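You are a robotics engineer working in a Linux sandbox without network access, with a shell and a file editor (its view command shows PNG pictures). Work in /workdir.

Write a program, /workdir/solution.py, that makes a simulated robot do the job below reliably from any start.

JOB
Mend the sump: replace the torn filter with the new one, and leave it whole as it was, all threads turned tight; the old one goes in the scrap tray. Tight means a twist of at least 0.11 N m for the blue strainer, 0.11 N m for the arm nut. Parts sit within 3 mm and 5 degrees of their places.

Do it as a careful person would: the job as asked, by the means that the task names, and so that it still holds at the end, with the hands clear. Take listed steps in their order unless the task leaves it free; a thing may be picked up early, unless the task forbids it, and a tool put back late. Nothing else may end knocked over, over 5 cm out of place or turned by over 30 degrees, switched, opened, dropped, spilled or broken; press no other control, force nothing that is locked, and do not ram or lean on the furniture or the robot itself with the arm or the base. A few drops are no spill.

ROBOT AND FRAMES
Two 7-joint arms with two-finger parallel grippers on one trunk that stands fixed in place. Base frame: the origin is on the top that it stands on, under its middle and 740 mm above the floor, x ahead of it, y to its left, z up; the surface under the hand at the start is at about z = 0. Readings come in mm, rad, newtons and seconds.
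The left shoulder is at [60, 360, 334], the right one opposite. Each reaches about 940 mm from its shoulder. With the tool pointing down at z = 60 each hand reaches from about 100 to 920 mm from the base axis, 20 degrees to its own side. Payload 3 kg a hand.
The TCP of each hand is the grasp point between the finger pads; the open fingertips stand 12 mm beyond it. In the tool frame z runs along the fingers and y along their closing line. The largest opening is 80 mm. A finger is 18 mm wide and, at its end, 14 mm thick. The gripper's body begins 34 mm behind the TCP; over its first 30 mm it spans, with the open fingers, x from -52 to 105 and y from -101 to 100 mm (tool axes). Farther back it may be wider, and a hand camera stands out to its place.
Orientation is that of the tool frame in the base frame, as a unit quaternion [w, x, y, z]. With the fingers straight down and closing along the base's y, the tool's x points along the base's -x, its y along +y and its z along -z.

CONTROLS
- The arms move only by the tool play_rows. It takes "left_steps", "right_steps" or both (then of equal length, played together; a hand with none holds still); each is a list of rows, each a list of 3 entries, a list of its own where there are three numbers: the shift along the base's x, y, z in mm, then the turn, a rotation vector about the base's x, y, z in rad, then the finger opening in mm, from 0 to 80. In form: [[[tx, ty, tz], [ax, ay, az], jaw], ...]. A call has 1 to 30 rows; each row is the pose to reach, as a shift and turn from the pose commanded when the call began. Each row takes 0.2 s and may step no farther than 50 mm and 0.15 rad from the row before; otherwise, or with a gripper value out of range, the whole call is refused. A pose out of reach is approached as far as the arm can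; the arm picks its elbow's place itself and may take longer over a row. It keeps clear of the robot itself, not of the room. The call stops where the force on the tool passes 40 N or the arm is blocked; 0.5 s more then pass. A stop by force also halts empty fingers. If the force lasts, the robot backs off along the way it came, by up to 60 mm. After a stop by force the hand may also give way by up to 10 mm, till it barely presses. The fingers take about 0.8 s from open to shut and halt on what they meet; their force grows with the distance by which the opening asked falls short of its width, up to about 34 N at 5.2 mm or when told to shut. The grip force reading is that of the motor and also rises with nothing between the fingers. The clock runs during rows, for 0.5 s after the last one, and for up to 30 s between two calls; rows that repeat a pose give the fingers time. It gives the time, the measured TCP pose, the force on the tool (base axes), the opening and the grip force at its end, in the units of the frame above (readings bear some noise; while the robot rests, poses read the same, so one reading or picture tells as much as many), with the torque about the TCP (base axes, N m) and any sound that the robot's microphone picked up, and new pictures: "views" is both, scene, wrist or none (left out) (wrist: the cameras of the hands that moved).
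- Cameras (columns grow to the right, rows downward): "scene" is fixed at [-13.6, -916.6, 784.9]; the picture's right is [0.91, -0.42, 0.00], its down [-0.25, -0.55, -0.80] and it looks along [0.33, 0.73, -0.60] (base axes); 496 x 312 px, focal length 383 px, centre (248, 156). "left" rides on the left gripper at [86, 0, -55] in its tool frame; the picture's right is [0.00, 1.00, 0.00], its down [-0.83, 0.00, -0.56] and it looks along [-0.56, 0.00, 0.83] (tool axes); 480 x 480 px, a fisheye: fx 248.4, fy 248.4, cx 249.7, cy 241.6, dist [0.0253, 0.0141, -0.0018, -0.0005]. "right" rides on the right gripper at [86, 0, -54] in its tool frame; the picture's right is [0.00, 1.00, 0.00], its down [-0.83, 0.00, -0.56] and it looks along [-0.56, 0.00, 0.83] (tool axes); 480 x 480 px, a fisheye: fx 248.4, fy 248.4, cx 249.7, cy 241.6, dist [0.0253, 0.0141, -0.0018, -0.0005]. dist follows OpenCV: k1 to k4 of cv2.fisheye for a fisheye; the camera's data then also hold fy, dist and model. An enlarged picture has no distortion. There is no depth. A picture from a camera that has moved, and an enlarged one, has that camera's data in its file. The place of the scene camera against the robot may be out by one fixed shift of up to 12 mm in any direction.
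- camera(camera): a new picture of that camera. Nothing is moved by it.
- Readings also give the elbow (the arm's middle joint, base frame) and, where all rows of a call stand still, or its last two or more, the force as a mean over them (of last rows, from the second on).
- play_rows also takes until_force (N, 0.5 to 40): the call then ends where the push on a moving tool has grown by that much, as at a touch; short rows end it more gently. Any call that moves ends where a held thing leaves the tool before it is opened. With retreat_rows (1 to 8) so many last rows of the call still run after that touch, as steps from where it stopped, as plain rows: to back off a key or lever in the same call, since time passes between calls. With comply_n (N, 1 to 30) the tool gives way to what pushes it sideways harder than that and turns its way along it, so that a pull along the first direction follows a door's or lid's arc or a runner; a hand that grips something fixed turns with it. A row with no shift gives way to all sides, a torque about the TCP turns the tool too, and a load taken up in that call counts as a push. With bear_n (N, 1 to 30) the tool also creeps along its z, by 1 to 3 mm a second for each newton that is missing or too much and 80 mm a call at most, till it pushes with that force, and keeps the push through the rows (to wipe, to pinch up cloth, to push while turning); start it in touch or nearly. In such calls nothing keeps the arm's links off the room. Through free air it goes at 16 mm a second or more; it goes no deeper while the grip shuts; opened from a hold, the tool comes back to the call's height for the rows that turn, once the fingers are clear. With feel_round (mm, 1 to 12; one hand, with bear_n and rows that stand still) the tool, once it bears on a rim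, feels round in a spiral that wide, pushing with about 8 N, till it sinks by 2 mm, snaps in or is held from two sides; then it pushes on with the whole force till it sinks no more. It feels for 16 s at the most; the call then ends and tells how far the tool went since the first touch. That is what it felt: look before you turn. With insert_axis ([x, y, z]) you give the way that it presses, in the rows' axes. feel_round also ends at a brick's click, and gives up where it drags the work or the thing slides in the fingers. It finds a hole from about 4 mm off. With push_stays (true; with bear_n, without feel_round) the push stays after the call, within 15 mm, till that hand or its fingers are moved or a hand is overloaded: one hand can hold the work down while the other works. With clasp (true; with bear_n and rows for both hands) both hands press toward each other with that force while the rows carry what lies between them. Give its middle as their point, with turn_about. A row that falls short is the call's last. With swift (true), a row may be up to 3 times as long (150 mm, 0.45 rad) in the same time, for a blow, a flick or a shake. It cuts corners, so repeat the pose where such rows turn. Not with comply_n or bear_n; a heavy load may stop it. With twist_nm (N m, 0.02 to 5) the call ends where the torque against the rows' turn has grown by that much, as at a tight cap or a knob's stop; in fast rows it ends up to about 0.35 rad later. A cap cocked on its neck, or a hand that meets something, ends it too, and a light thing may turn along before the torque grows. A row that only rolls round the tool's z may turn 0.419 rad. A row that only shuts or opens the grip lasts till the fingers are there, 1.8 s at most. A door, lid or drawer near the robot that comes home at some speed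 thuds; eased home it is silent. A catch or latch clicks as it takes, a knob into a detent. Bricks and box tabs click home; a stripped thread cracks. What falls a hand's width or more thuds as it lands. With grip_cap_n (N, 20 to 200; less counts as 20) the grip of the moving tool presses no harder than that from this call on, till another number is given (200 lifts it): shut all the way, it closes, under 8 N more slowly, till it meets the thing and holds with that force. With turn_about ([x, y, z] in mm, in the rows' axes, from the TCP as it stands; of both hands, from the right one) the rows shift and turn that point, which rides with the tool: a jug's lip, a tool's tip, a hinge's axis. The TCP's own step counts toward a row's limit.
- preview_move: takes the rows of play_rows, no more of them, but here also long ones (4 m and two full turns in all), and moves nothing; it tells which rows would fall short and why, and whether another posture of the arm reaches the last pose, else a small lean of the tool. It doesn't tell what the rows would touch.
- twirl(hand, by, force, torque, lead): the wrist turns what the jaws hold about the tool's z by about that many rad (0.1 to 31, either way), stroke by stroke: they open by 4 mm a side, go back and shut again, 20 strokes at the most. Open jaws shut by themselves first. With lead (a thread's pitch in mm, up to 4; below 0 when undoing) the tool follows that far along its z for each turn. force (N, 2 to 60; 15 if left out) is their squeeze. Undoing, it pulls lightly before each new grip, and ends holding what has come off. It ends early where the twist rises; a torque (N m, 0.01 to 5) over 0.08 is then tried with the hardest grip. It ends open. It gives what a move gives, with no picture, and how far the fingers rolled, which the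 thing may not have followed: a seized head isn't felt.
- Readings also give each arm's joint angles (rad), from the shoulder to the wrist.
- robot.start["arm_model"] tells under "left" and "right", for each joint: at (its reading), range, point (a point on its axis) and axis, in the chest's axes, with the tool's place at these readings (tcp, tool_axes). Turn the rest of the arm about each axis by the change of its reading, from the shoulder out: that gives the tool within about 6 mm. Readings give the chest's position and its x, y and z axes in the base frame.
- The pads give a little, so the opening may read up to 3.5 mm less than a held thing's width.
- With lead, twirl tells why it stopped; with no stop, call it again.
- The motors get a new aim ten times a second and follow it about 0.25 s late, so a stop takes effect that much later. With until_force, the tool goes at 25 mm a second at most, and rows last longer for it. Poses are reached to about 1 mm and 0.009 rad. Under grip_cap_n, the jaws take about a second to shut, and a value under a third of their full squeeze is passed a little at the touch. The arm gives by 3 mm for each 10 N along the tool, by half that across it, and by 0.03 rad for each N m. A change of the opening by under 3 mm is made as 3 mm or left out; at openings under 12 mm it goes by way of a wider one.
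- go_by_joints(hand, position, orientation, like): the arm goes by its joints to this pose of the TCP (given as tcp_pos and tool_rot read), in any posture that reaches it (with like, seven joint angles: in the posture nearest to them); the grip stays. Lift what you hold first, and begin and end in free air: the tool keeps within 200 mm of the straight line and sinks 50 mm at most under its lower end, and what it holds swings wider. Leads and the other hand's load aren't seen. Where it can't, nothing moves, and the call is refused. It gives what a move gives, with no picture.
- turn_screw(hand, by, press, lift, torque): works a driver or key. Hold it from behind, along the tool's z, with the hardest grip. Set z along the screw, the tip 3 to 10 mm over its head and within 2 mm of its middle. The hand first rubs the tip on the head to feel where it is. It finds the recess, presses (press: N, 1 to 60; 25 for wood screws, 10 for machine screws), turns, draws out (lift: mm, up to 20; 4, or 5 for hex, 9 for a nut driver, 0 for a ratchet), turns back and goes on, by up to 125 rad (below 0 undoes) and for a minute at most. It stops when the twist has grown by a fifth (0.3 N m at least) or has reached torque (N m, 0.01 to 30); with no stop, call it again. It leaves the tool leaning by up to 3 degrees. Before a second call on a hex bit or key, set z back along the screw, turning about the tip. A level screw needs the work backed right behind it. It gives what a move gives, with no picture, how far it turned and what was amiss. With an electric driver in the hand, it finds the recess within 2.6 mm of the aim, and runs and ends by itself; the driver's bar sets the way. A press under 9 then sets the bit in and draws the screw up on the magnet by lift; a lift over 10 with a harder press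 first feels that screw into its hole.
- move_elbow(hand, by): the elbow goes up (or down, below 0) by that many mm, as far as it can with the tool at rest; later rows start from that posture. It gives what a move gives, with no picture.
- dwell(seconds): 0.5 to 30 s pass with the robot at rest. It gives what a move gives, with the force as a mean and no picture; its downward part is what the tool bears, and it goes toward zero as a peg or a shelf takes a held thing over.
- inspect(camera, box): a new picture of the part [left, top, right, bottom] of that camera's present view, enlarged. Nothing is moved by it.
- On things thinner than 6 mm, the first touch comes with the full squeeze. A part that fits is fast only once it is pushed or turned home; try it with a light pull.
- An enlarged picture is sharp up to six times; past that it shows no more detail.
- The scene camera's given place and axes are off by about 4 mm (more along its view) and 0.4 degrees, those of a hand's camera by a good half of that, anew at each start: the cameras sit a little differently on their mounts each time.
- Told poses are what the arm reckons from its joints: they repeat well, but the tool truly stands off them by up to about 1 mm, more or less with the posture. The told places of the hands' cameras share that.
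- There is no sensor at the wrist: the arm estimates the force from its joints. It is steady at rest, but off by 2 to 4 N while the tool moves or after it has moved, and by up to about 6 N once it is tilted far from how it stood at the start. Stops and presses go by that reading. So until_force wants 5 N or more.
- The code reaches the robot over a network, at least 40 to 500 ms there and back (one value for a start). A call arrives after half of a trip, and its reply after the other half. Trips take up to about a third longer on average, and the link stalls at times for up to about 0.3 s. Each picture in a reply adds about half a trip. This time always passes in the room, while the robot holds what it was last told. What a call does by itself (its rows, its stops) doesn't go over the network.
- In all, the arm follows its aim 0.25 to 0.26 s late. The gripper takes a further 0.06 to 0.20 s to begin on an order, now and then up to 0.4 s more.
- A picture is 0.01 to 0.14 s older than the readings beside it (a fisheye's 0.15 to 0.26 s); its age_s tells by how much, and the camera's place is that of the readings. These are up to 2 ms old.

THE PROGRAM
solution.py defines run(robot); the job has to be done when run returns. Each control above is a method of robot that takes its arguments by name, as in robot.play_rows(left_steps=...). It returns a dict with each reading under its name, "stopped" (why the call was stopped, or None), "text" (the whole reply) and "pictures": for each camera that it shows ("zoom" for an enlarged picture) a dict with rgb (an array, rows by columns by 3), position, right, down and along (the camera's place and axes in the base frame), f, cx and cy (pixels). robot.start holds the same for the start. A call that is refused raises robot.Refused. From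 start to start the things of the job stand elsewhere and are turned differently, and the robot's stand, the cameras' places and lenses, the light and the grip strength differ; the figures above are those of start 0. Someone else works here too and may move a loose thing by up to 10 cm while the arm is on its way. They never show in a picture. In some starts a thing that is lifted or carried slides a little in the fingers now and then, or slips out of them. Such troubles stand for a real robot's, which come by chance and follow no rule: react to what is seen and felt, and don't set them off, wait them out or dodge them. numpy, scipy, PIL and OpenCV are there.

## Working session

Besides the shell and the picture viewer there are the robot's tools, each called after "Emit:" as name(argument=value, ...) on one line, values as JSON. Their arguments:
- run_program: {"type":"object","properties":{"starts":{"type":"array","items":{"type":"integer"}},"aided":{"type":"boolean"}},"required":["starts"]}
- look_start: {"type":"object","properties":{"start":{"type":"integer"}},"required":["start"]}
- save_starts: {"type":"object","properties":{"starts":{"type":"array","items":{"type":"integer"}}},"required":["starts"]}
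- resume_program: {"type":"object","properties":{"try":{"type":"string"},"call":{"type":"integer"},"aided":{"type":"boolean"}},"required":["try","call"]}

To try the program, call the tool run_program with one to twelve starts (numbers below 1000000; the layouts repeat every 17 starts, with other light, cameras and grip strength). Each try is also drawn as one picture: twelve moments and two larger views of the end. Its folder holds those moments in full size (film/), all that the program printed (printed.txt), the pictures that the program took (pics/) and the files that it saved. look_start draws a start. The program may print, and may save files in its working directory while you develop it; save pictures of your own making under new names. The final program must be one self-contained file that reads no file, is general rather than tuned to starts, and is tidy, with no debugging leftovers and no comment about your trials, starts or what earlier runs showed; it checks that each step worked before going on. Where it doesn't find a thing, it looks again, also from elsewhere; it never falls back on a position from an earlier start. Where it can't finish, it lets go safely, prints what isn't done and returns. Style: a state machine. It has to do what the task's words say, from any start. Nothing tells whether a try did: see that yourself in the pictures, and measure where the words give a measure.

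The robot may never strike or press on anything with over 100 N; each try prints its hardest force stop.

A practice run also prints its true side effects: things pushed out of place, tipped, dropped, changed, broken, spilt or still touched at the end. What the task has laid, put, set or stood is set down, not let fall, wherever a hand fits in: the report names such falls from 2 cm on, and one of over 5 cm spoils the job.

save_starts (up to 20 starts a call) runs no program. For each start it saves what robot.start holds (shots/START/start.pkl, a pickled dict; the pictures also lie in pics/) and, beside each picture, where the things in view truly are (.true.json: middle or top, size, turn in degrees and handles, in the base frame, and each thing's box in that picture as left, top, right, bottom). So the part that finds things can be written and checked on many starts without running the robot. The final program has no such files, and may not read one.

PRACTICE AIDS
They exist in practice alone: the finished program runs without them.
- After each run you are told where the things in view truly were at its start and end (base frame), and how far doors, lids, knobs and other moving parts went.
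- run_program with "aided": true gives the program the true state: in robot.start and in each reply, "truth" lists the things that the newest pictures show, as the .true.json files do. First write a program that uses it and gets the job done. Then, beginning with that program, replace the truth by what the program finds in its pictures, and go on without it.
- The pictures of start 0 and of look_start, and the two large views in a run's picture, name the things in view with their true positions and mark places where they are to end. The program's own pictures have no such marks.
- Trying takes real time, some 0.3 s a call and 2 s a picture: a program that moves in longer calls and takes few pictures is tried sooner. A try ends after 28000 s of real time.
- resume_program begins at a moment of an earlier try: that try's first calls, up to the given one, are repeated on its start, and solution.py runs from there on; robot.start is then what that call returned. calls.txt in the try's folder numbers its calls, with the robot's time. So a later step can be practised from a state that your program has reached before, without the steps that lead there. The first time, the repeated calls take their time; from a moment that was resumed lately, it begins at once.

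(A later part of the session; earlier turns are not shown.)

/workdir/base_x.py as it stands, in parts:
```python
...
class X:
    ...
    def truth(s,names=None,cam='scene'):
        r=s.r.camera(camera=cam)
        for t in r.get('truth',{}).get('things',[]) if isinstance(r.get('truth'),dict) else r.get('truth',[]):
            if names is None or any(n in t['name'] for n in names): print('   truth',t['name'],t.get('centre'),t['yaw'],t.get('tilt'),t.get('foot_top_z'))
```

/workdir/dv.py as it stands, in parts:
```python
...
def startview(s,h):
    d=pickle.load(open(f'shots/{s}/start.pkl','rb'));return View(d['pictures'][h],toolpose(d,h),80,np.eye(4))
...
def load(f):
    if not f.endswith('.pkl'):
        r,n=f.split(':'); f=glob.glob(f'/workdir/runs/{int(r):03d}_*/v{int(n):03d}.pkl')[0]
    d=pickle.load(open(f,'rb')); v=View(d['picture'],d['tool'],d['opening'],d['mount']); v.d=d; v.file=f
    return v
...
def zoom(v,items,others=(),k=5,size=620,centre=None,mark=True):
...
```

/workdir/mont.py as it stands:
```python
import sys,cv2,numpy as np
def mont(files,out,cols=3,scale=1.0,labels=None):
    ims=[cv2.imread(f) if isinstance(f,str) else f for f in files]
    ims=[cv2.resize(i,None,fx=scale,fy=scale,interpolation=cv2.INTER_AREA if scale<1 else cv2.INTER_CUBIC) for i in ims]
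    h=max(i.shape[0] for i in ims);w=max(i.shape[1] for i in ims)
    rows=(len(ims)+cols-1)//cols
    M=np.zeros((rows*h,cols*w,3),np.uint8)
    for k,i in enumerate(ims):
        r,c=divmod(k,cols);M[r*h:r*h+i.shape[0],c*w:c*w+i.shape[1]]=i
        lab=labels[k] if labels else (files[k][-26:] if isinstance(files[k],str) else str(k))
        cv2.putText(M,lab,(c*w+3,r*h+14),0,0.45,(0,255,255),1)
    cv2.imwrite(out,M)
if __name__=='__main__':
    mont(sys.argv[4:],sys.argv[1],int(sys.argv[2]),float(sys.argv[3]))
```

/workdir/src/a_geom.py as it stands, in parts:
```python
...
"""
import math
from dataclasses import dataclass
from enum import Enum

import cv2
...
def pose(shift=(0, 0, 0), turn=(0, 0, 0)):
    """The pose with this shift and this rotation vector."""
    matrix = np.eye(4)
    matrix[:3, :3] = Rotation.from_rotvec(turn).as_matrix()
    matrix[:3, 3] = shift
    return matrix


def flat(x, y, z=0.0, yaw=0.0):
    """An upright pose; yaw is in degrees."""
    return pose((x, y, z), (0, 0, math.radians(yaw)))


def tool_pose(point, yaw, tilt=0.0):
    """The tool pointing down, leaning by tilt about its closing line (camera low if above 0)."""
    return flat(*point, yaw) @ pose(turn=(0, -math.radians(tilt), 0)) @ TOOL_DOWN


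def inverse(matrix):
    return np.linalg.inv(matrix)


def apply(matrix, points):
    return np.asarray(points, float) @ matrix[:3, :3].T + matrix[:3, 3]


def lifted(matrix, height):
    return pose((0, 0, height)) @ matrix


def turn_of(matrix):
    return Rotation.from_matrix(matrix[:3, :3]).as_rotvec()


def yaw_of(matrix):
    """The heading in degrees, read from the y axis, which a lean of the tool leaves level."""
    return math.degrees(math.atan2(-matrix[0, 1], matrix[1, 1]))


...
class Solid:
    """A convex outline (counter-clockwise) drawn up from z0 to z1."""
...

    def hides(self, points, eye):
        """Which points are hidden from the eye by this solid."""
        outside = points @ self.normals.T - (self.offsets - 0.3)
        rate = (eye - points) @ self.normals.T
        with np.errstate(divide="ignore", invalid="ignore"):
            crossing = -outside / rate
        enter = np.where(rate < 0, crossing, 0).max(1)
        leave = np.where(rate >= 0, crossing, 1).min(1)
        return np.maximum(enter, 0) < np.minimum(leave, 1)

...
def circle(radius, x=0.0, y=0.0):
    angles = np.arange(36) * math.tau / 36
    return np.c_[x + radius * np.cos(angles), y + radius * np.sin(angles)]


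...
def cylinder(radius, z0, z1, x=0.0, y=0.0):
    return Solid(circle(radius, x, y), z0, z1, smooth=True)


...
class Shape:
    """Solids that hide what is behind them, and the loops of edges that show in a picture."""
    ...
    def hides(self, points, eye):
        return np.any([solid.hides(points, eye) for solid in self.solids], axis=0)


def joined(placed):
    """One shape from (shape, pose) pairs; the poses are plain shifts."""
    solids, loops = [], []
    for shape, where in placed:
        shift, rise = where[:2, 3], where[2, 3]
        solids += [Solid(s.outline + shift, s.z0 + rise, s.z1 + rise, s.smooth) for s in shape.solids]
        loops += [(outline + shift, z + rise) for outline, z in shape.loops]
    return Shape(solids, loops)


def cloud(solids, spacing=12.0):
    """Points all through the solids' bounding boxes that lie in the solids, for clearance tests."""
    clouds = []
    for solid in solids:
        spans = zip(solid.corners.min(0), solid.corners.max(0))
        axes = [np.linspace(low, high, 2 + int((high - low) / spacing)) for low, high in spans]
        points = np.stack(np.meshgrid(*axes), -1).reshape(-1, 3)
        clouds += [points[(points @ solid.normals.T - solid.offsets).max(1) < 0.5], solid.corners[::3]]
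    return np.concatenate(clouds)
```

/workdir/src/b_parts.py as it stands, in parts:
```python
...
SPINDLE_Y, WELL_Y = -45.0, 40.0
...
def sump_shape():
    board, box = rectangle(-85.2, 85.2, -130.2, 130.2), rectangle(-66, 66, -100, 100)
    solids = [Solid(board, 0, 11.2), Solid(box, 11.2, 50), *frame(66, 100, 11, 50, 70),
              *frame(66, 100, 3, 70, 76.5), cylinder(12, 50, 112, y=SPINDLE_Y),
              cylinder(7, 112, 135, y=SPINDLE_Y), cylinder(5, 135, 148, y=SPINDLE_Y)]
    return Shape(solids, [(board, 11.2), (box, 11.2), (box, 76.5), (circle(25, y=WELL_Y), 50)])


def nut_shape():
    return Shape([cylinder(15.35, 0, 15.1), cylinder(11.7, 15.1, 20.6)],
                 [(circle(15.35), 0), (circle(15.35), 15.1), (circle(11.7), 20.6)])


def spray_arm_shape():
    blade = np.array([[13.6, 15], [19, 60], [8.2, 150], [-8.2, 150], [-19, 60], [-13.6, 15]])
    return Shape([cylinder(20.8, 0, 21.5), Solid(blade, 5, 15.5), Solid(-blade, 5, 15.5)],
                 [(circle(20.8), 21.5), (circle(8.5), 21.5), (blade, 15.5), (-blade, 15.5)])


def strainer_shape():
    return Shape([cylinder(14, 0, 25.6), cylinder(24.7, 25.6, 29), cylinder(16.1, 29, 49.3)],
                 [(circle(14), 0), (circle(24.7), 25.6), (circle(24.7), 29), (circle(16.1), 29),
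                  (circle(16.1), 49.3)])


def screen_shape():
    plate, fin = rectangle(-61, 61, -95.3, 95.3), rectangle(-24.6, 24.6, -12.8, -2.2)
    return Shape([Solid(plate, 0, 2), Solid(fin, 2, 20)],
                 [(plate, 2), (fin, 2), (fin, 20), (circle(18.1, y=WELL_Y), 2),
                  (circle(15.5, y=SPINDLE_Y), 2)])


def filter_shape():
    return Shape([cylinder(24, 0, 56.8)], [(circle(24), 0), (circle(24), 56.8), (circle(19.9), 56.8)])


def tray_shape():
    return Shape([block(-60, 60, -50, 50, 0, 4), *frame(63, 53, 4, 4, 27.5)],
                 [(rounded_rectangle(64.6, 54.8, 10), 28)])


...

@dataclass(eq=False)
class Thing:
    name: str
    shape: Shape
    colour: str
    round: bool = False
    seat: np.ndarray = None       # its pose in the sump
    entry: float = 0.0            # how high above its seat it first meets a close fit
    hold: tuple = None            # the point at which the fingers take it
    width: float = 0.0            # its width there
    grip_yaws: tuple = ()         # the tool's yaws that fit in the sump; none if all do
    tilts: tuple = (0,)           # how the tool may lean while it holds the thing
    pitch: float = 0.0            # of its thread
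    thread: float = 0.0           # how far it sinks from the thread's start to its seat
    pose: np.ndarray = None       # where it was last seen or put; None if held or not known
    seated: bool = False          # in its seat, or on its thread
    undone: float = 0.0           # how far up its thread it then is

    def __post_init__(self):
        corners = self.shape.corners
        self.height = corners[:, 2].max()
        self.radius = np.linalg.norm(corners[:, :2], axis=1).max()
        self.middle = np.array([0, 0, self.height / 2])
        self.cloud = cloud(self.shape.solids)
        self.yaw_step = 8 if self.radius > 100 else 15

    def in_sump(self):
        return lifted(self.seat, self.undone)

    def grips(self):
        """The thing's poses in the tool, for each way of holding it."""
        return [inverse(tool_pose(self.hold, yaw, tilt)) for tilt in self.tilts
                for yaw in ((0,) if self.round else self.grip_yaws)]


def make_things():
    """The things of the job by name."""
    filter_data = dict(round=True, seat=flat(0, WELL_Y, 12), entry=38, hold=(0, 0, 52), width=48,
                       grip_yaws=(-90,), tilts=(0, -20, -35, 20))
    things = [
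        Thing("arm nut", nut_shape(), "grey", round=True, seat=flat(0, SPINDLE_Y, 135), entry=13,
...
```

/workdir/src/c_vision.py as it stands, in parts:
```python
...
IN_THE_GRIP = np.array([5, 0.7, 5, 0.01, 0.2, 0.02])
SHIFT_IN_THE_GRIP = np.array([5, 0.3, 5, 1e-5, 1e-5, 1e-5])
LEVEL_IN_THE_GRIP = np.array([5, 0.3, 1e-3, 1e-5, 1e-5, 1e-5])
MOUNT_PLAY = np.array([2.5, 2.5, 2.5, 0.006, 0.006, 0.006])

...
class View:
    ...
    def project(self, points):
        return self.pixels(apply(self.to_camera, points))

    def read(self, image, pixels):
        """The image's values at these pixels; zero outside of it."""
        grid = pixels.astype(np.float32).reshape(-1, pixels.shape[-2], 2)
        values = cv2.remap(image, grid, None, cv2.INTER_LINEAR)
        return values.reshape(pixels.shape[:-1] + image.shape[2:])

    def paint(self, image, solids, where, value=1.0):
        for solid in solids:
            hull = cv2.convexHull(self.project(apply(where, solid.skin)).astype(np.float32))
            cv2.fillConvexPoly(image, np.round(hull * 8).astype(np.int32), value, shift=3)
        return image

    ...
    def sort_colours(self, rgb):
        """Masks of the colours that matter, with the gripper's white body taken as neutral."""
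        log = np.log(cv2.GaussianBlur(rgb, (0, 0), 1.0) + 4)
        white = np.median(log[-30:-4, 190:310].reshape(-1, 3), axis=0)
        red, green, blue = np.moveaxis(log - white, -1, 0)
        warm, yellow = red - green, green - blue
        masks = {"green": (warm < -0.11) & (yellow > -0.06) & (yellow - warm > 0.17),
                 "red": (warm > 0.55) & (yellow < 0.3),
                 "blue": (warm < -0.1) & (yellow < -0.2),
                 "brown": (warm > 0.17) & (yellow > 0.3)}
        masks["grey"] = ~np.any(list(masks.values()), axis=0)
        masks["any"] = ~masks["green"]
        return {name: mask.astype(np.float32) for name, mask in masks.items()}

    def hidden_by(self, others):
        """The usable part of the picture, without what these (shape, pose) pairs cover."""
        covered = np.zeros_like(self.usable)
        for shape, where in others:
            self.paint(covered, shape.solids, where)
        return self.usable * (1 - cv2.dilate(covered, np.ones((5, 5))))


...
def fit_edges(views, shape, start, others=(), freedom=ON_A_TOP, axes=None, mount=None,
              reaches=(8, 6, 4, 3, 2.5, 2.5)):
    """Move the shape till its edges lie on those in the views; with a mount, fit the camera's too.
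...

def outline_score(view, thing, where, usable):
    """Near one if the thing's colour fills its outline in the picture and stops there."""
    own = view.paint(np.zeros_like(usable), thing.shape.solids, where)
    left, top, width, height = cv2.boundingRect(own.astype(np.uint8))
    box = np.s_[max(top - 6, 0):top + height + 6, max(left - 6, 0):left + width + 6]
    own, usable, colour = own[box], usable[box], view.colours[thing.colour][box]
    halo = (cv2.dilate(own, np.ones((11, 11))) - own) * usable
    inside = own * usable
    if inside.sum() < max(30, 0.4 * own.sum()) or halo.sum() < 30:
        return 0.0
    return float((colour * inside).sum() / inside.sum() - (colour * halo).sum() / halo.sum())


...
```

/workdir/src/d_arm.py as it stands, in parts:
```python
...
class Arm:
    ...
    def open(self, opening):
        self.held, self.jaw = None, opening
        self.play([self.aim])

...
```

```bash
cd /workdir && cat > ev_align.py <<'E'
from dv import *
T=make_things()
R={}
for f in sorted(glob.glob('runs/01[5-8]*/v*.pkl')+glob.glob('runs/02*/v*.pkl')):
    d=pickle.load(open(f,'rb'))
    if d['who']!='check_grip' or not d['state'].endswith(('_IN','_ON')): continue
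    th=T[d['held']]; start=d['tool']@d['grip']
    if gap(start,d['sump']@th.seat)>8: continue
    t=d['truth'][th.name]
    if t.get('tilt',0)>3: continue
    v=load(f)
    S=np.round(d['sump'][:2,3]/10)*10
    where, share, _ = fit_edges([v], th.shape, start, (), IN_THE_GRIP, v.tool, reaches=(14, 10, 8, 6, 4, 3, 2.5))
    shift = apply(where, th.middle) - apply(start, th.middle); sunk=abs(shift[2])>1.8
    w2,s2,_=fit_edges([v], th.shape, pose(shift * [1, 1, sunk]) @ start, (), np.array([5,5,5 if sunk else 1e-3,1e-5,1e-5,1e-5]), v.tool, reaches=(4, 3, 2.5))
    g=inverse(v.tool)@w2; g[1,3]-=apply(g,th.hold)[1]; w3=v.tool@g
    seated=[k for k in d['seated'] if k!='spray arm']
    sh=joined([(T['sump'].shape,np.eye(4))]+[(T[k].shape,T[k].seat) for k in seated])
    oth=[(th.shape,w2)]+([(T['spray arm'].shape,d['sump']@T['spray arm'].seat)] if 'spray arm' in d['seated'] else [])
    s,ss,_=fit_edges([v],sh,d['sump'],oth,reaches=(4,3,2.5))
    tru=np.r_[np.array(t['centre'][:2])-S-th.seat[:2,3],0]
    inv=inverse(v.tool)[:2,:2]
    e=lambda w,s:inv@((w[:3,3]-(s@th.seat)[:3,3])-tru)[:2]
    R.setdefault(th.name,[]).append(np.r_[e(start,d['sump']),e(w3,d['sump']),e(w2,s),e(w3,s),e(start,s),ss])
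print('nominal | current | relative | y0+view sump | nominal+view sump')
for k,r in R.items():
    r=np.array(r); print(k,len(r)); print(' mean',np.round(r.mean(0),1)); print(' std ',np.round(r.std(0),1)); print(' max ',np.round(abs(r).max(0),1))
E
python3 ev_align.py
```

```text
nominal | current | relative | y0+view sump | nominal+view sump
filter 13
 mean [ 0.5  0.   0.9  0.   0.4 -0.1  0.4 -0.2  0.  -0.2  0.8]
 std  [0.6 0.7 0.6 0.7 0.6 0.3 0.6 0.4 0.6 0.4 0. ]
 max  [1.9 2.  2.  2.  1.5 0.5 1.5 1.  1.4 1.  0.9]
steel screen 13
 mean [-0.7  0.1 -0.3  0.1  0.   0.2  0.   0.2 -0.4  0.2  1. ]
 std  [1.4 0.9 0.8 0.9 0.4 0.5 0.4 1.  1.  1.  0. ]
 max  [3.9 2.4 2.7 2.4 0.6 1.1 0.6 2.3 2.5 2.3 1. ]
blue strainer 12
 mean [ 1.2  0.2  0.3  0.2 -0.4 -0.3 -0.4 -0.4  0.5 -0.4  0.8]
 std  [0.4 0.3 0.7 0.3 0.7 0.5 0.7 0.4 0.3 0.4 0.1]
 max  [2.  0.9 1.4 0.9 1.6 1.2 1.6 0.9 0.8 0.9 0.9]
spray arm 10
 mean [0.6 0.3 1.1 0.3 1.3 0.3 1.3 0.3 0.8 0.3 0.9]
 std  [1.3 0.8 1.6 0.8 1.4 0.3 1.4 0.7 0.9 0.7 0. ]
 max  [2.6 2.3 4.5 2.3 4.2 0.6 4.2 1.8 2.2 1.8 0.9]
arm nut 10
 mean [ 0.4 -0.1  0.5 -0.1  0.1  0.1  0.1 -0.2  0.  -0.2  0.8]
 std  [1.1 0.8 1.  0.8 1.1 0.4 1.1 0.7 1.  0.7 0. ]
 max  [2.8 1.9 1.9 1.9 1.8 0.9 1.8 1.5 2.2 1.5 0.9]
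```

```bash
cd /workdir && cat > ev_align.py <<'E'
from dv import *
T=make_things()
R={}; ims=[]
for f in sorted(glob.glob('runs/01[5-8]*/v*.pkl')+glob.glob('runs/02*/v*.pkl')):
    d=pickle.load(open(f,'rb'))
    if d['who']!='check_grip' or not d['state'].endswith(('_IN','_ON')): continue
    th=T[d['held']]; start=d['tool']@d['grip']
    if gap(start,d['sump']@th.seat)>8: continue
    t=d['truth'][th.name]
    if t.get('tilt',0)>3: continue
    v=load(f)
    S=np.round(d['sump'][:2,3]/10)*10
    where, share, _ = fit_edges([v], th.shape, start, (), IN_THE_GRIP, v.tool, reaches=(14, 10, 8, 6, 4, 3, 2.5))
    shift = apply(where, th.middle) - apply(start, th.middle); sunk=abs(shift[2])>1.8
    w2,s2,_=fit_edges([v], th.shape, pose(shift * [1, 1, sunk]) @ start, (), np.array([5,5,5 if sunk else 1e-3,1e-5,1e-5,1e-5]), v.tool, reaches=(4, 3, 2.5))
    w3,s2,_=fit_edges([v], th.shape, pose(shift) @ start, (), np.array([5,5,5,1e-5,1e-5,1e-5]), v.tool, reaches=(4, 3, 2.5))
    seated=[k for k in d['seated'] if k!='spray arm']
    sh=joined([(T['sump'].shape,np.eye(4))]+[(T[k].shape,T[k].seat) for k in seated])
    oth=[(th.shape,w2)]+([(T['spray arm'].shape,d['sump']@T['spray arm'].seat)] if 'spray arm' in d['seated'] else [])
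    s,ss,_=fit_edges([v],sh,d['sump'],oth,reaches=(4,3,2.5))
    s3,ss,_=fit_edges([v],sh,d['sump'],oth,np.array([5,5,2,1e-5,1e-5,.02]),reaches=(4,3,2.5))
    s4,ss,_=fit_edges([v],sh,d['sump'],oth,np.array([5,5,2,.005,.005,.02]),reaches=(4,3,2.5))
    tru=np.r_[np.array(t['centre'][:2])-S-th.seat[:2,3],0]
    inv=inverse(v.tool)[:2,:2]
    e=lambda w,s:inv@((apply(w,th.middle)-(s@lifted(th.seat,th.entry))[:3,3])-tru)[:2]
    R.setdefault(th.name,[]).append(np.r_[[e(w,q)[0] for w in (start,where,w2,w3) for q in (s,s3,s4)]])
    if th.name=='spray arm': ims.append(zoom(v,[(th.shape,where)],k=3,size=520,centre=v.project(apply(where,th.middle))))
np.set_printoptions(linewidth=200,suppress=True)
print('nominal | free | level | shift   x   sump flat, z, tilt')
for k,r in R.items():
    r=np.array(r); print(k,len(r)); print(' mean',np.round(r.mean(0),1)); print(' std ',np.round(r.std(0),1)); print(' max ',np.round(abs(r).max(0),1))
cv2.imwrite('/tmp/m.png',np.hstack(ims[:3]))
E
python3 ev_align.py
```

```text
nominal | free | level | shift   x   sump flat, z, tilt
filter 13
 mean [ 0.   0.  -0.  -0.   0.  -0.1  0.5  0.5  0.4  0.   0.  -0. ]
 std  [0.5 0.5 0.6 0.4 0.4 0.4 0.6 0.6 0.6 0.3 0.3 0.3]
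 max  [1.2 1.3 1.2 0.7 0.8 0.7 1.3 1.3 1.3 0.6 0.6 0.5]
steel screen 13
 mean [-0.4 -0.5 -0.7  0.  -0.1 -0.3  0.  -0.2 -0.3 -0.  -0.2 -0.3]
 std  [1.  1.  0.9 0.3 0.3 0.3 0.4 0.4 0.4 0.4 0.4 0.4]
 max  [2.5 2.3 2.1 0.6 0.6 0.8 0.6 0.7 0.9 0.6 0.7 0.9]
blue strainer 12
 mean [ 0.5  0.5  0.3 -0.6 -0.6 -0.7 -0.4 -0.4 -0.6 -0.5 -0.5 -0.7]
 std  [0.3 0.3 0.3 0.7 0.7 0.7 0.6 0.6 0.7 1.  1.  1. ]
 max  [0.9 0.9 0.8 1.4 1.4 1.7 1.5 1.6 1.6 2.  2.1 2.2]
spray arm 10
 mean [0.8 0.8 0.4 1.  1.  0.7 1.3 1.3 0.9 0.7 0.7 0.4]
 std  [0.8 0.8 0.8 1.1 1.  1.  1.4 1.4 1.3 1.1 1.1 1.1]
 max  [2.1 2.1 1.7 3.1 3.1 2.8 4.2 4.  3.5 3.  3.  2.7]
arm nut 10
 mean [ 0.   0.   0.2 -0.3 -0.3 -0.2  0.1  0.1  0.3 -0.6 -0.5 -0.4]
 std  [1.1 1.1 1.4 0.8 0.7 0.6 1.1 1.1 1.2 0.7 0.7 0.6]
 max  [2.2 2.2 2.9 1.5 1.5 1.4 1.8 1.8 2.3 1.6 1.6 1.8]
```

View /tmp/m.png

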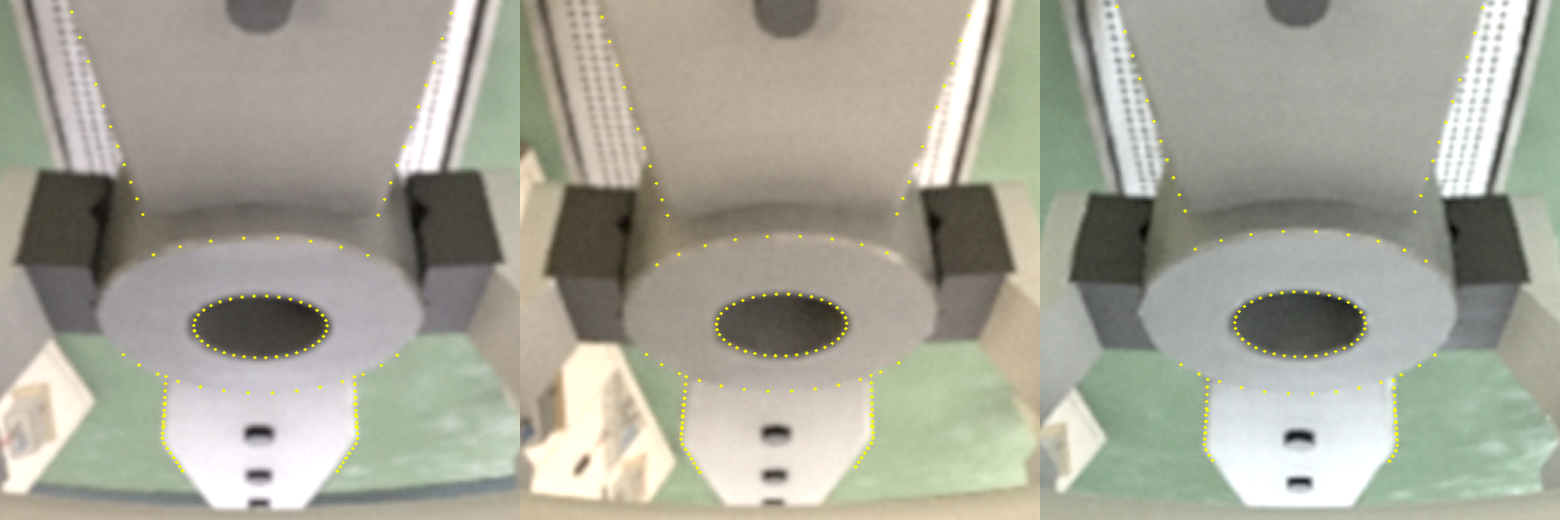

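```bash
cd /workdir && cat > t1.py <<'E'
from dv import *
T=make_things()
# nozzles: rectify top view of spray arm
out=[]
for f in ['runs/018_start4/v334.pkl','runs/018_start4/v331.pkl']:
    v=load(f); th=T['spray arm']; w,sh,_=fit_edges([v],th.shape,v.d['poses']['spray arm'])
    ys,xs=np.meshgrid(np.arange(-160,160,.25),np.arange(-25,25,.25))
    im=v.read(v.picture['rgb'].astype(np.float32),v.project(apply(w,np.stack([xs,ys,np.full_like(xs,18)],-1))))
    g=im.mean(-1); out.append(np.clip(im[:,:,::-1]/np.percentile(im,99)*255,0,255).astype(np.uint8))
    m=(g<0.62*np.median(g[80:120]))&(abs(xs)<6)
    lab,n=ndimage.label(m)
    print([(round(ys[lab==k].mean(),1),round(np.ptp(xs[lab==k]),1),round(np.ptp(ys[lab==k]),1)) for k in range(1,n+1) if (lab==k).sum()>100])
# filter unwrap
row=[]
for f,name in [('runs/020_start29/v240.pkl','filter'),('runs/020_start29/v233.pkl','filter'),('runs/018_start1/v218.pkl','torn filter')]:
    v=load(f); th=T[name]
    if v.d['held']: w,sh,_=fit_edges([v],th.shape,v.tool@v.d['grip'],(),IN_THE_GRIP,v.tool)
    else: w,sh,_=fit_edges([v],th.shape,v.d['poses'][name])
    e=apply(inverse(w),v.eye); a0=math.atan2(e[1],e[0])
    an,zs=np.meshgrid(a0+np.linspace(-1.1,1.1,426),np.arange(62,-5,-.2))
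    im=v.read(v.picture['rgb'].astype(np.float32),v.project(apply(w,np.stack([24*np.cos(an),24*np.sin(an),zs],-1))))
    row.append(np.clip(im[:,:,::-1]/np.percentile(im,99)*255,0,255).astype(np.uint8))
    print(np.round(im[::10,150:276].mean((1,2))).astype(int))
r=np.hstack(row); out.append(np.pad(r,((0,0),(0,1280-r.shape[1]),(0,0))))
cv2.imwrite('/tmp/m.png',np.vstack(out))
E
python3 t1.py
```

```text
[(np.float64(-145.9), np.float64(11.5), np.float64(28.2)), (np.float64(-20.0), np.float64(11.5), np.float64(2.8)), (np.float64(2.4), np.float64(11.5), np.float64(17.0)), (np.float64(49.6), np.float64(5.2), np.float64(7.2)), (np.float64(-108.4), np.float64(5.5), np.float64(5.5)), (np.float64(78.2), np.float64(5.2), np.float64(7.0)), (np.float64(105.4), np.float64(5.2), np.float64(7.5)), (np.float64(-49.9), np.float64(5.0), np.float64(5.5)), (np.float64(130.0), np.float64(4.8), np.float64(6.8)), (np.float64(-79.7), np.float64(4.8), np.float64(5.0))]
[(np.float64(-153.0), np.float64(11.5), np.float64(14.0)), (np.float64(-20.6), np.float64(11.5), np.float64(1.8)), (np.float64(1.8), np.float64(11.5), np.float64(18.0)), (np.float64(146.7), np.float64(9.5), np.float64(10.2)), (np.float64(49.8), np.float64(5.0), np.float64(6.8)), (np.float64(78.8), np.float64(5.0), np.float64(7.2)), (np.float64(106.6), np.float64(5.0), np.float64(7.0)), (np.float64(-136.1), np.float64(5.2), np.float64(5.5)), (np.float64(-109.4), np.float64(5.0), np.float64(5.2)), (np.float64(-80.2), np.float64(5.0), np.float64(5.0)), (np.float64(-50.3), np.float64(4.8), np.float64(5.2)), (np.float64(132.1), np.float64(5.0), np.float64(7.0))]
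[ 39  75 121 139 139 140 140 120 118 120 119 119 120 118 116 114 111 111
 111 110 108 109 108 103 104 100 101 116 110 111 104  53  26  27]
[113 165 162 143 134 136 136 119 114 115 115 115 114 112 110 107 105 104
 102 103 100 100  98  96  92  92 114 123  98  87  79  64  60  61]
[77 75 63 46 36 35 35 34 32 32 31 31 30 28 27 26 27 28 28 28 28 27 26 26
 25 25 25 26 26 27 30 34 39 41]
```

View /tmp/m.png

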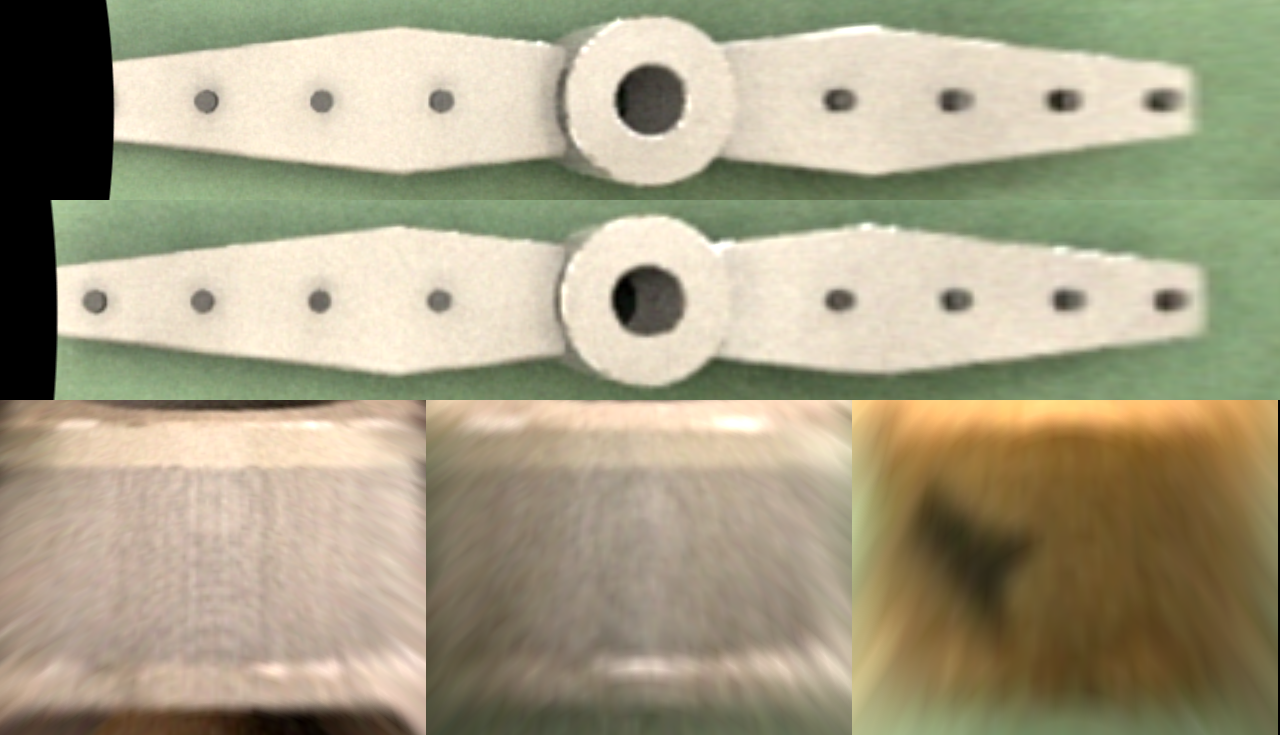

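```bash
cd /workdir && cp -r src src_v1 && python3 - <<'E'
def sub(f,a,b,n=1):
    s=open(f).read(); assert s.count(a)>=1,(f,a); open(f,'w').write(s.replace(a,b) if n==0 else s.replace(a,b,n))
sub('src/a_geom.py','''import math
from dataclasses import dataclass
''','''import math
from collections import Counter
from dataclasses import dataclass, replace
''')
sub('src/a_geom.py','''def turn_of(matrix):''','''def about(point, motion):
    """The motion, carried out about this point instead of the origin."""
    return pose(point) @ motion @ pose(np.negative(point))


def turn_of(matrix):''')
sub('src/a_geom.py','''def yaw_of(matrix):''','''def angle_between(first, second):
    return math.degrees(np.linalg.norm(turn_of(first @ inverse(second))))


def yaw_of(matrix):''')
sub('src/a_geom.py','''def cloud(solids, spacing=12.0):
    """Points all through the solids' bounding boxes that lie in the solids, for clearance tests."""
    clouds = []
    for solid in solids:
        spans = zip(solid.corners.min(0), solid.corners.max(0))
        axes = [np.linspace(low, high, 2 + int((high - low) / spacing)) for low, high in spans]
        points = np.stack(np.meshgrid(*axes), -1).reshape(-1, 3)
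        clouds += [points[(points @ solid.normals.T - solid.offsets).max(1) < 0.5], solid.corners[::3]]
    return np.concatenate(clouds)
''','''def cloud(solids, spacing=12.0):
    """Points all over the solids' surfaces, for clearance tests."""
    clouds = []
    for solid in solids:
        spans = zip(solid.corners.min(0), solid.corners.max(0))
        axes = [np.linspace(low, high, 2 + int((high - low) / spacing)) for low, high in spans]
        points = np.stack(np.meshgrid(*axes), -1).reshape(-1, 3)
        depth = (solid.offsets - points @ solid.normals.T).min(1)
        clouds += [points[(depth > -0.5) & (depth < spacing / 2)], solid.corners[::3]]
    return np.concatenate(clouds)
''')
sub('src/a_geom.py','''    def hides(self, points, eye):
        return np.any([solid.hides(points, eye) for solid in self.solids], axis=0)
''','''    def hides(self, points, eye):
        return np.any([solid.hides(points, eye) for solid in self.solids], axis=0)

    def bottom(self, where):
        return apply(where, self.corners)[:, 2].min()

    def top(self, where):
        return apply(where, self.corners)[:, 2].max()
''')
sub('src/a_geom.py','''    """One shape from (shape, pose) pairs; the poses are plain shifts."""
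    solids, loops = [], []
    for shape, where in placed:
        shift, rise = where[:2, 3], where[2, 3]
        solids += [Solid(s.outline + shift, s.z0 + rise, s.z1 + rise, s.smooth) for s in shape.solids]
        loops += [(outline + shift, z + rise) for outline, z in shape.loops]
''','''    """One shape from (shape, upright pose) pairs."""
    solids, loops = [], []
    for shape, where in placed:
        turn, shift, rise = where[:2, :2].T, where[:2, 3], where[2, 3]
        solids += [Solid(s.outline @ turn + shift, s.z0 + rise, s.z1 + rise, s.smooth)
                   for s in shape.solids]
        loops += [(outline @ turn + shift, z + rise) for outline, z in shape.loops]
''')
s=open('src/b_parts.py').read()
s=s[:s.index('@dataclass(eq=False)')]
s=s.replace('''    return Shape([cylinder(20.8, 0, 21.5), Solid(blade, 5, 15.5), Solid(-blade, 5, 15.5)],
                 [(circle(20.8), 21.5), (circle(8.5), 21.5), (blade, 15.5), (-blade, 15.5)])''',
'''    rings = [(circle(radius), z) for radius in (20.6, 8.5) for z in (0, 21.5)]
    blades = [(side * blade, z) for side in (1, -1) for z in (5, 15.5)]
    nozzles = [(circle(2.6, y=side * y), 18.5) for side in (1, -1) for y in (50, 79.5, 108, 135)]
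    return Shape([cylinder(20.6, 0, 21.5), Solid(blade, 5, 15.5), Solid(-blade, 5, 15.5)],
                 rings + blades + nozzles)''')
s=s.replace('''[(circle(15.35), 0), (circle(15.35), 15.1), (circle(11.7), 20.6)])''','''[(circle(5.5), 0), (circle(15.35), 0), (circle(15.35), 15.1), (circle(11.7), 20.6)])''')
s=s.replace('''    return Shape([cylinder(24, 0, 56.8)], [(circle(24), 0), (circle(24), 56.8), (circle(19.9), 56.8)])''',
'''    return Shape([cylinder(24, 0, 56.8)], [(circle(radius), z) for radius in (24, 19.9) for z in (0, 56.8)])''')
s+='''@dataclass
class Grip:
    """A way of holding a thing."""
    pose: np.ndarray              # the thing's, in the tool
    width: float                  # between the fingers
    for_sump: bool = False        # whether the thing can go in and out of its seat so


def grips(point, width, yaws=(0,), tilts=(0,), for_sump=False):
    return [Grip(inverse(tool_pose(point, yaw, tilt)), width, for_sump) for tilt in tilts for yaw in yaws]


@dataclass(eq=False)
class Thing:
    name: str
    shape: Shape
    colour: str = "plain"
    round: bool = False
    leans: tuple = ()             # about its y axis, at which it may also lie after a fall
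    grips: list = ()              # for when it is upright; the usual one first
    seat: np.ndarray = None       # its pose in the sump
    entry: float = 0.0            # how high above its seat it first meets a close fit
    seat_yaws: tuple = ()         # between which the hand fits round it there; none if all do
    pitch: float = 0.0            # of its thread
    thread: float = 0.0           # how far it sinks from the thread's start to its seat
    pose: np.ndarray = None       # where it is; None while it is carried or lost
    last: np.ndarray = None       # where it was before it got lost
    fell: bool = False            # so that it may be any way up
    seated: bool = False          # in its seat, or on its thread
    undone: float = 0.0           # how far up its thread it then is
    fitted: bool = False          # put back, tight and checked

    def __post_init__(self):
        corners = self.shape.corners
        self.middle = np.array([0, 0, corners[:, 2].max() / 2])
        self.radius = np.linalg.norm(corners - self.middle, axis=1).max()
        self.cloud = cloud(self.shape.solids)
        self.rests = [self.resting(pose(turn=(0, math.radians(lean), 0))) for lean in (0, *self.leans)]

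    def resting(self, where):
        """Turned as at where, but lying on the table with its middle over the origin."""
        return pose(-np.r_[apply(where, self.middle)[:2], self.shape.bottom(where)]) @ where

    def spins(self, where):
        """Whether a turn about the upright makes no difference to it at this pose."""
        return self.round and abs(where[2, 2]) > 0.97

    def in_sump(self):
        return lifted(self.seat, self.undone)


def make_things():
    """The things of the job by name."""
    aslant = (-20, -35, 20)
    filter_data = dict(round=True, leans=(90,), seat=flat(0, WELL_Y, 12), entry=38, seat_yaws=(-90,),
                       grips=grips((0, 0, 52), 48, for_sump=True) + grips((0, 0, 50), 48, tilts=aslant))
    things = [
        Thing("arm nut", nut_shape(), round=True, leans=(90, 180), seated=True,
              seat=flat(0, SPINDLE_Y, 135), entry=13, pitch=2, thread=12,
              grips=grips((0, 0, 14.5), 31, for_sump=True) + grips((0, 0, 17.5), 31, tilts=aslant)),
        Thing("spray arm", spray_arm_shape(), leans=(90, 180), seated=True,
              seat=flat(0, SPINDLE_Y, 112), entry=23,
              grips=grips((0, 0, 15), 40, (-90, 90), for_sump=True)
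              + grips((0, 0, 17.5), 40, (-90, 90), (-25,))
              + [grip for y, width in ((60, 38), (-60, 38), (105, 29), (-105, 29))
                 for grip in grips((0, y, 14.5), width, (-90, 90))]),
        Thing("blue strainer", strainer_shape(), "blue", round=True, leans=(67, 113, 180), seated=True,
              seat=flat(0, WELL_Y, 47), entry=25, seat_yaws=(-135, -45), pitch=4, thread=3.2,
              grips=grips((0, 0, 45), 33, for_sump=True) + grips((0, 0, 47), 33, tilts=aslant)),
        Thing("steel screen", screen_shape(), seated=True, seat=flat(0, 0, 70), entry=42,
              grips=grips((0, -3, 17.5), 50, (90,), (0, -12), for_sump=True)
              + grips((0, -7.5, 19.5), 50, (-90, 90), (0, -25))
              + grips((0, -7.5, 19.5), 11, (0, 180), (0, -25))),
        Thing("torn filter", filter_shape(), seated=True, **filter_data),
        Thing("filter", filter_shape(), **filter_data),
        Thing("scrap tray", tray_shape(), "red"),
        Thing("sump", sump_shape(), "any")]
    return {thing.name: thing for thing in things}
'''
open('src/b_parts.py','w').write(s)

f='src/c_vision.py'
sub(f,'''SHIFT_IN_THE_GRIP = np.array([5, 0.3, 5, 1e-5, 1e-5, 1e-5])
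LEVEL_IN_THE_GRIP = np.array([5, 0.3, 1e-3, 1e-5, 1e-5, 1e-5])
''','''NEARLY_LEVEL = np.array([5, 5, 2, 0.005, 0.005, 0.02])
ANY_WAY = np.array([10, 10, 10, 0.2, 0.2, 0.2])
''')
sub(f,'''                 "blue": (warm < -0.1) & (yellow < -0.2),
                 "brown": (warm > 0.17) & (yellow > 0.3)}
        masks["grey"] = ~np.any(list(masks.values()), axis=0)
        masks["any"] = ~masks["green"]
''','''                 "blue": (warm < -0.1) & (yellow < -0.2)}
        masks["plain"] = ~np.any(list(masks.values()), axis=0)
        masks["any"] = ~masks["green"]
        masks["brown"] = (warm > 0.17) & (yellow > 0.3)
''')
s=open(f).read()
s=s[:s.index('def outline_score')]
s+='''def outline_score(view, thing, where, usable, colour=None):
    """Near one if the thing's colour fills its outline in the picture and stops there."""
    own = view.paint(np.zeros_like(usable), thing.shape.solids, where)
    left, top, width, height = cv2.boundingRect(own.astype(np.uint8))
    box = np.s_[max(top - 6, 0):top + height + 6, max(left - 6, 0):left + width + 6]
    own, usable, mask = own[box], usable[box], view.colours[colour or thing.colour][box]
    halo = (cv2.dilate(own, np.ones((11, 11))) - own) * usable
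    inside = own * usable
    if inside.sum() < max(30, 0.4 * own.sum()) or halo.sum() < 30:
        return 0.0
    return float((mask * inside).sum() / inside.sum() - (mask * halo).sum() / halo.sum())


def slide_outline(view, thing, where, usable):
    """Shift and turn the thing on its top to the best outline score."""
    score = outline_score(view, thing, where, usable)
    for step in (10, 5, 2.5):
        moves = [flat(step, 0), flat(-step, 0), flat(0, step), flat(0, -step)]
        if not thing.spins(where):
            moves += [flat(0, 0, 0, sign * math.degrees(step / thing.radius)) for sign in (1, -1)]
        for _ in range(12):
            trials = [about(apply(where, thing.middle), move) @ where for move in moves]
            scores = [outline_score(view, thing, trial, usable) for trial in trials]
            if max(scores) <= score + 1e-4:
                break
            score, where = max(scores), trials[int(np.argmax(scores))]
    return where, score


def likely_places(view, thing, rest, usable, near, span, count=3, cell=4.0):
    """Poses within span of near where a plan of the picture looks like the thing resting so."""
    half = int((thing.radius + 40) / cell)
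    axis = np.arange(-int(span / cell) - half, int(span / cell) + half + 1) * cell
    xs, ys = np.meshgrid(near[0] + axis, near[1] + axis)
    pixels = view.project(np.stack([xs, ys, np.full_like(xs, apply(rest, thing.middle)[2])], -1))
    seen = view.read(usable, pixels)
    plan = view.read(view.colours[thing.colour], pixels) * seen + 0.4 * (1 - seen)
    yaws = [0] if thing.spins(rest) else range(0, 180, 6 if thing.radius > 100 else 15)
    responses = []
    for yaw in yaws:
        own = np.zeros((2 * half + 1, 2 * half + 1), np.float32)
        for solid in thing.shape.solids:
            corners = apply(flat(0, 0, 0, yaw) @ rest, solid.corners)[:, :2] / cell + half
            cv2.fillConvexPoly(own, cv2.convexHull(np.round(corners).astype(np.int32)), 1.0)
        halo = cv2.dilate(own, np.ones((13, 13))) - cv2.dilate(own, np.ones((5, 5)))
        responses.append(cv2.matchTemplate(plan, own / own.sum() - halo / halo.sum(), cv2.TM_CCORR))
    responses = np.array(responses)
    best = responses.max(0)
    peaks = np.argwhere((best == ndimage.maximum_filter(best, 9)) & (best > 0.25))
    peaks = sorted(peaks, key=lambda peak: -best[tuple(peak)])[:count]
    return [flat(xs[r + half, c + half], ys[r + half, c + half], 0,
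                 yaws[int(np.argmax(responses[:, r, c]))]) @ rest for r, c in peaks]


def judge(view, thing, start, others, usable):
    """Fit the thing on its top. Returns how well it fits, 2 at best and 0 if not at all, and its pose."""
    where, share, _ = fit_edges([view], thing.shape, start, others)
    outline = outline_score(view, thing, where, usable)
    stained = outline_score(view, thing, where, usable, "brown") > 0.12
    if share < 0.45 or outline < 0.55 or ("filter" in thing.name and stained != ("torn" in thing.name)):
        return 0.0, where
    return share + outline, where


def search(view, thing, others, usable, near, span, rests):
    """(quality, pose) for where the thing may be on the table within span of near; the best first."""
    found = []
    for rest in rests:
        for guess in likely_places(view, thing, rest, usable, near, span):
            guess, score = slide_outline(view, thing, guess, usable)
            if score > 0.45:
                steps = 1 if thing.spins(rest) else 6 if thing.radius < 50 else 2
                turns = [about(apply(guess, thing.middle), flat(0, 0, 0, 360 * k / steps))
                         for k in range(steps)]
                found += [judge(view, thing, turn @ guess, others, usable) for turn in turns]
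    return sorted((entry for entry in found if entry[0] > 1.25), key=lambda entry: -entry[0])
'''
open(f,'w').write(s)
E
cat > ev_start.py <<'E'
from dv import *
T=make_things()
import os
sh=joined([(T['sump'].shape,np.eye(4))]+[(t.shape,t.seat) for t in T.values() if t.seated])
whole=Thing('whole sump',sh,'any')
def ev(v,tag,truth):
    oth=[]; out=[]
    for th,nm in ((whole,'steel screen'),(T['scrap tray'],'scrap tray'),(T['filter'],'filter')):
        r=search(v,th,oth,v.hidden_by(oth),v.eye,600,th.rests[:1])
        if r:
            q,w=r[0]; t=truth.get(nm); e=np.linalg.norm(w[:2,3]-t['centre'][:2]) if t else -1
            bad=e>15 or e<0 or (th is whole and abs(yaw_of(w))>5)
            out.append(f"{nm[-6:]} {q:.2f} e{e:.0f}{' BAD' if bad else ''}"+(f" 2nd {r[1][0]:.2f}" if th is whole and len(r)>1 else ''))
            oth.append((th.shape,w))
    print(tag,' | '.join(out))
for s in sys.argv[1:]:
    tr={}
    for h in ('left','right','scene'):
        j=json.load(open(glob.glob(f'shots/{s}/pics/*{h}.true.json')[0])); j=j['things'] if isinstance(j,dict) else j
        tr.update({x['name']:x for x in j if 'centre' in x})
    for h in ('right','left'): ev(startview(s,h),f'{s}{h[0]}',tr)
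E
ls shots; ls shots/0/pics
```

```text
0
1
10
11
12
13
14
15
16
2
3
4
5
6
7
8
9
000_left.json
000_left.png
000_left.true.json
000_right.json
000_right.png
000_right.true.json
000_scene.json
000_scene.png
000_scene.true.json
```

Emit:
save_starts(starts=[23,40,41,42,43,44,45,46,47,48,49,50,51,52,53,54,55,56,57,58])

```text
shots/23: start.pkl, pics/000_scene.true.json, pics/000_right.true.json, pics/000_left.true.json
shots/40: start.pkl, pics/000_scene.true.json, pics/000_right.true.json, pics/000_left.true.json
shots/41: start.pkl, pics/000_scene.true.json, pics/000_right.true.json, pics/000_left.true.json
shots/42: start.pkl, pics/000_scene.true.json, pics/000_right.true.json, pics/000_left.true.json
shots/43: start.pkl, pics/000_scene.true.json, pics/000_right.true.json, pics/000_left.true.json
shots/44: start.pkl, pics/000_scene.true.json, pics/000_right.true.json, pics/000_left.true.json
shots/45: start.pkl, pics/000_scene.true.json, pics/000_right.true.json, pics/000_left.true.json
shots/46: start.pkl, pics/000_scene.true.json, pics/000_right.true.json, pics/000_left.true.json
shots/47: start.pkl, pics/000_scene.true.json, pics/000_right.true.json, pics/000_left.true.json
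shots/48: start.pkl, pics/000_scene.true.json, pics/000_right.true.json, pics/000_left.true.json
shots/49: start.pkl, pics/000_scene.true.json, pics/000_right.true.json, pics/000_left.true.json
shots/50: start.pkl, pics/000_scene.true.json, pics/000_right.true.json, pics/000_left.true.json
shots/51: start.pkl, pics/000_scene.true.json, pics/000_right.true.json, pics/000_left.true.json
shots/52: start.pkl, pics/000_scene.true.json, pics/000_right.true.json, pics/000_left.true.json
shots/53: start.pkl, pics/000_scene.true.json, pics/000_right.true.json, pics/000_left.true.json
shots/54: start.pkl, pics/000_scene.true.json, pics/000_right.true.json, pics/000_left.true.json
shots/55: start.pkl, pics/000_scene.true.json, pics/000_right.true.json, pics/000_left.true.json
shots/56: start.pkl, pics/000_scene.true.json, pics/000_right.true.json, pics/000_left.true.json
shots/57: start.pkl, pics/000_scene.true.json, pics/000_right.true.json, pics/000_left.true.json
shots/58: start.pkl, pics/000_scene.true.json, pics/000_right.true.json, pics/000_left.true.json
```

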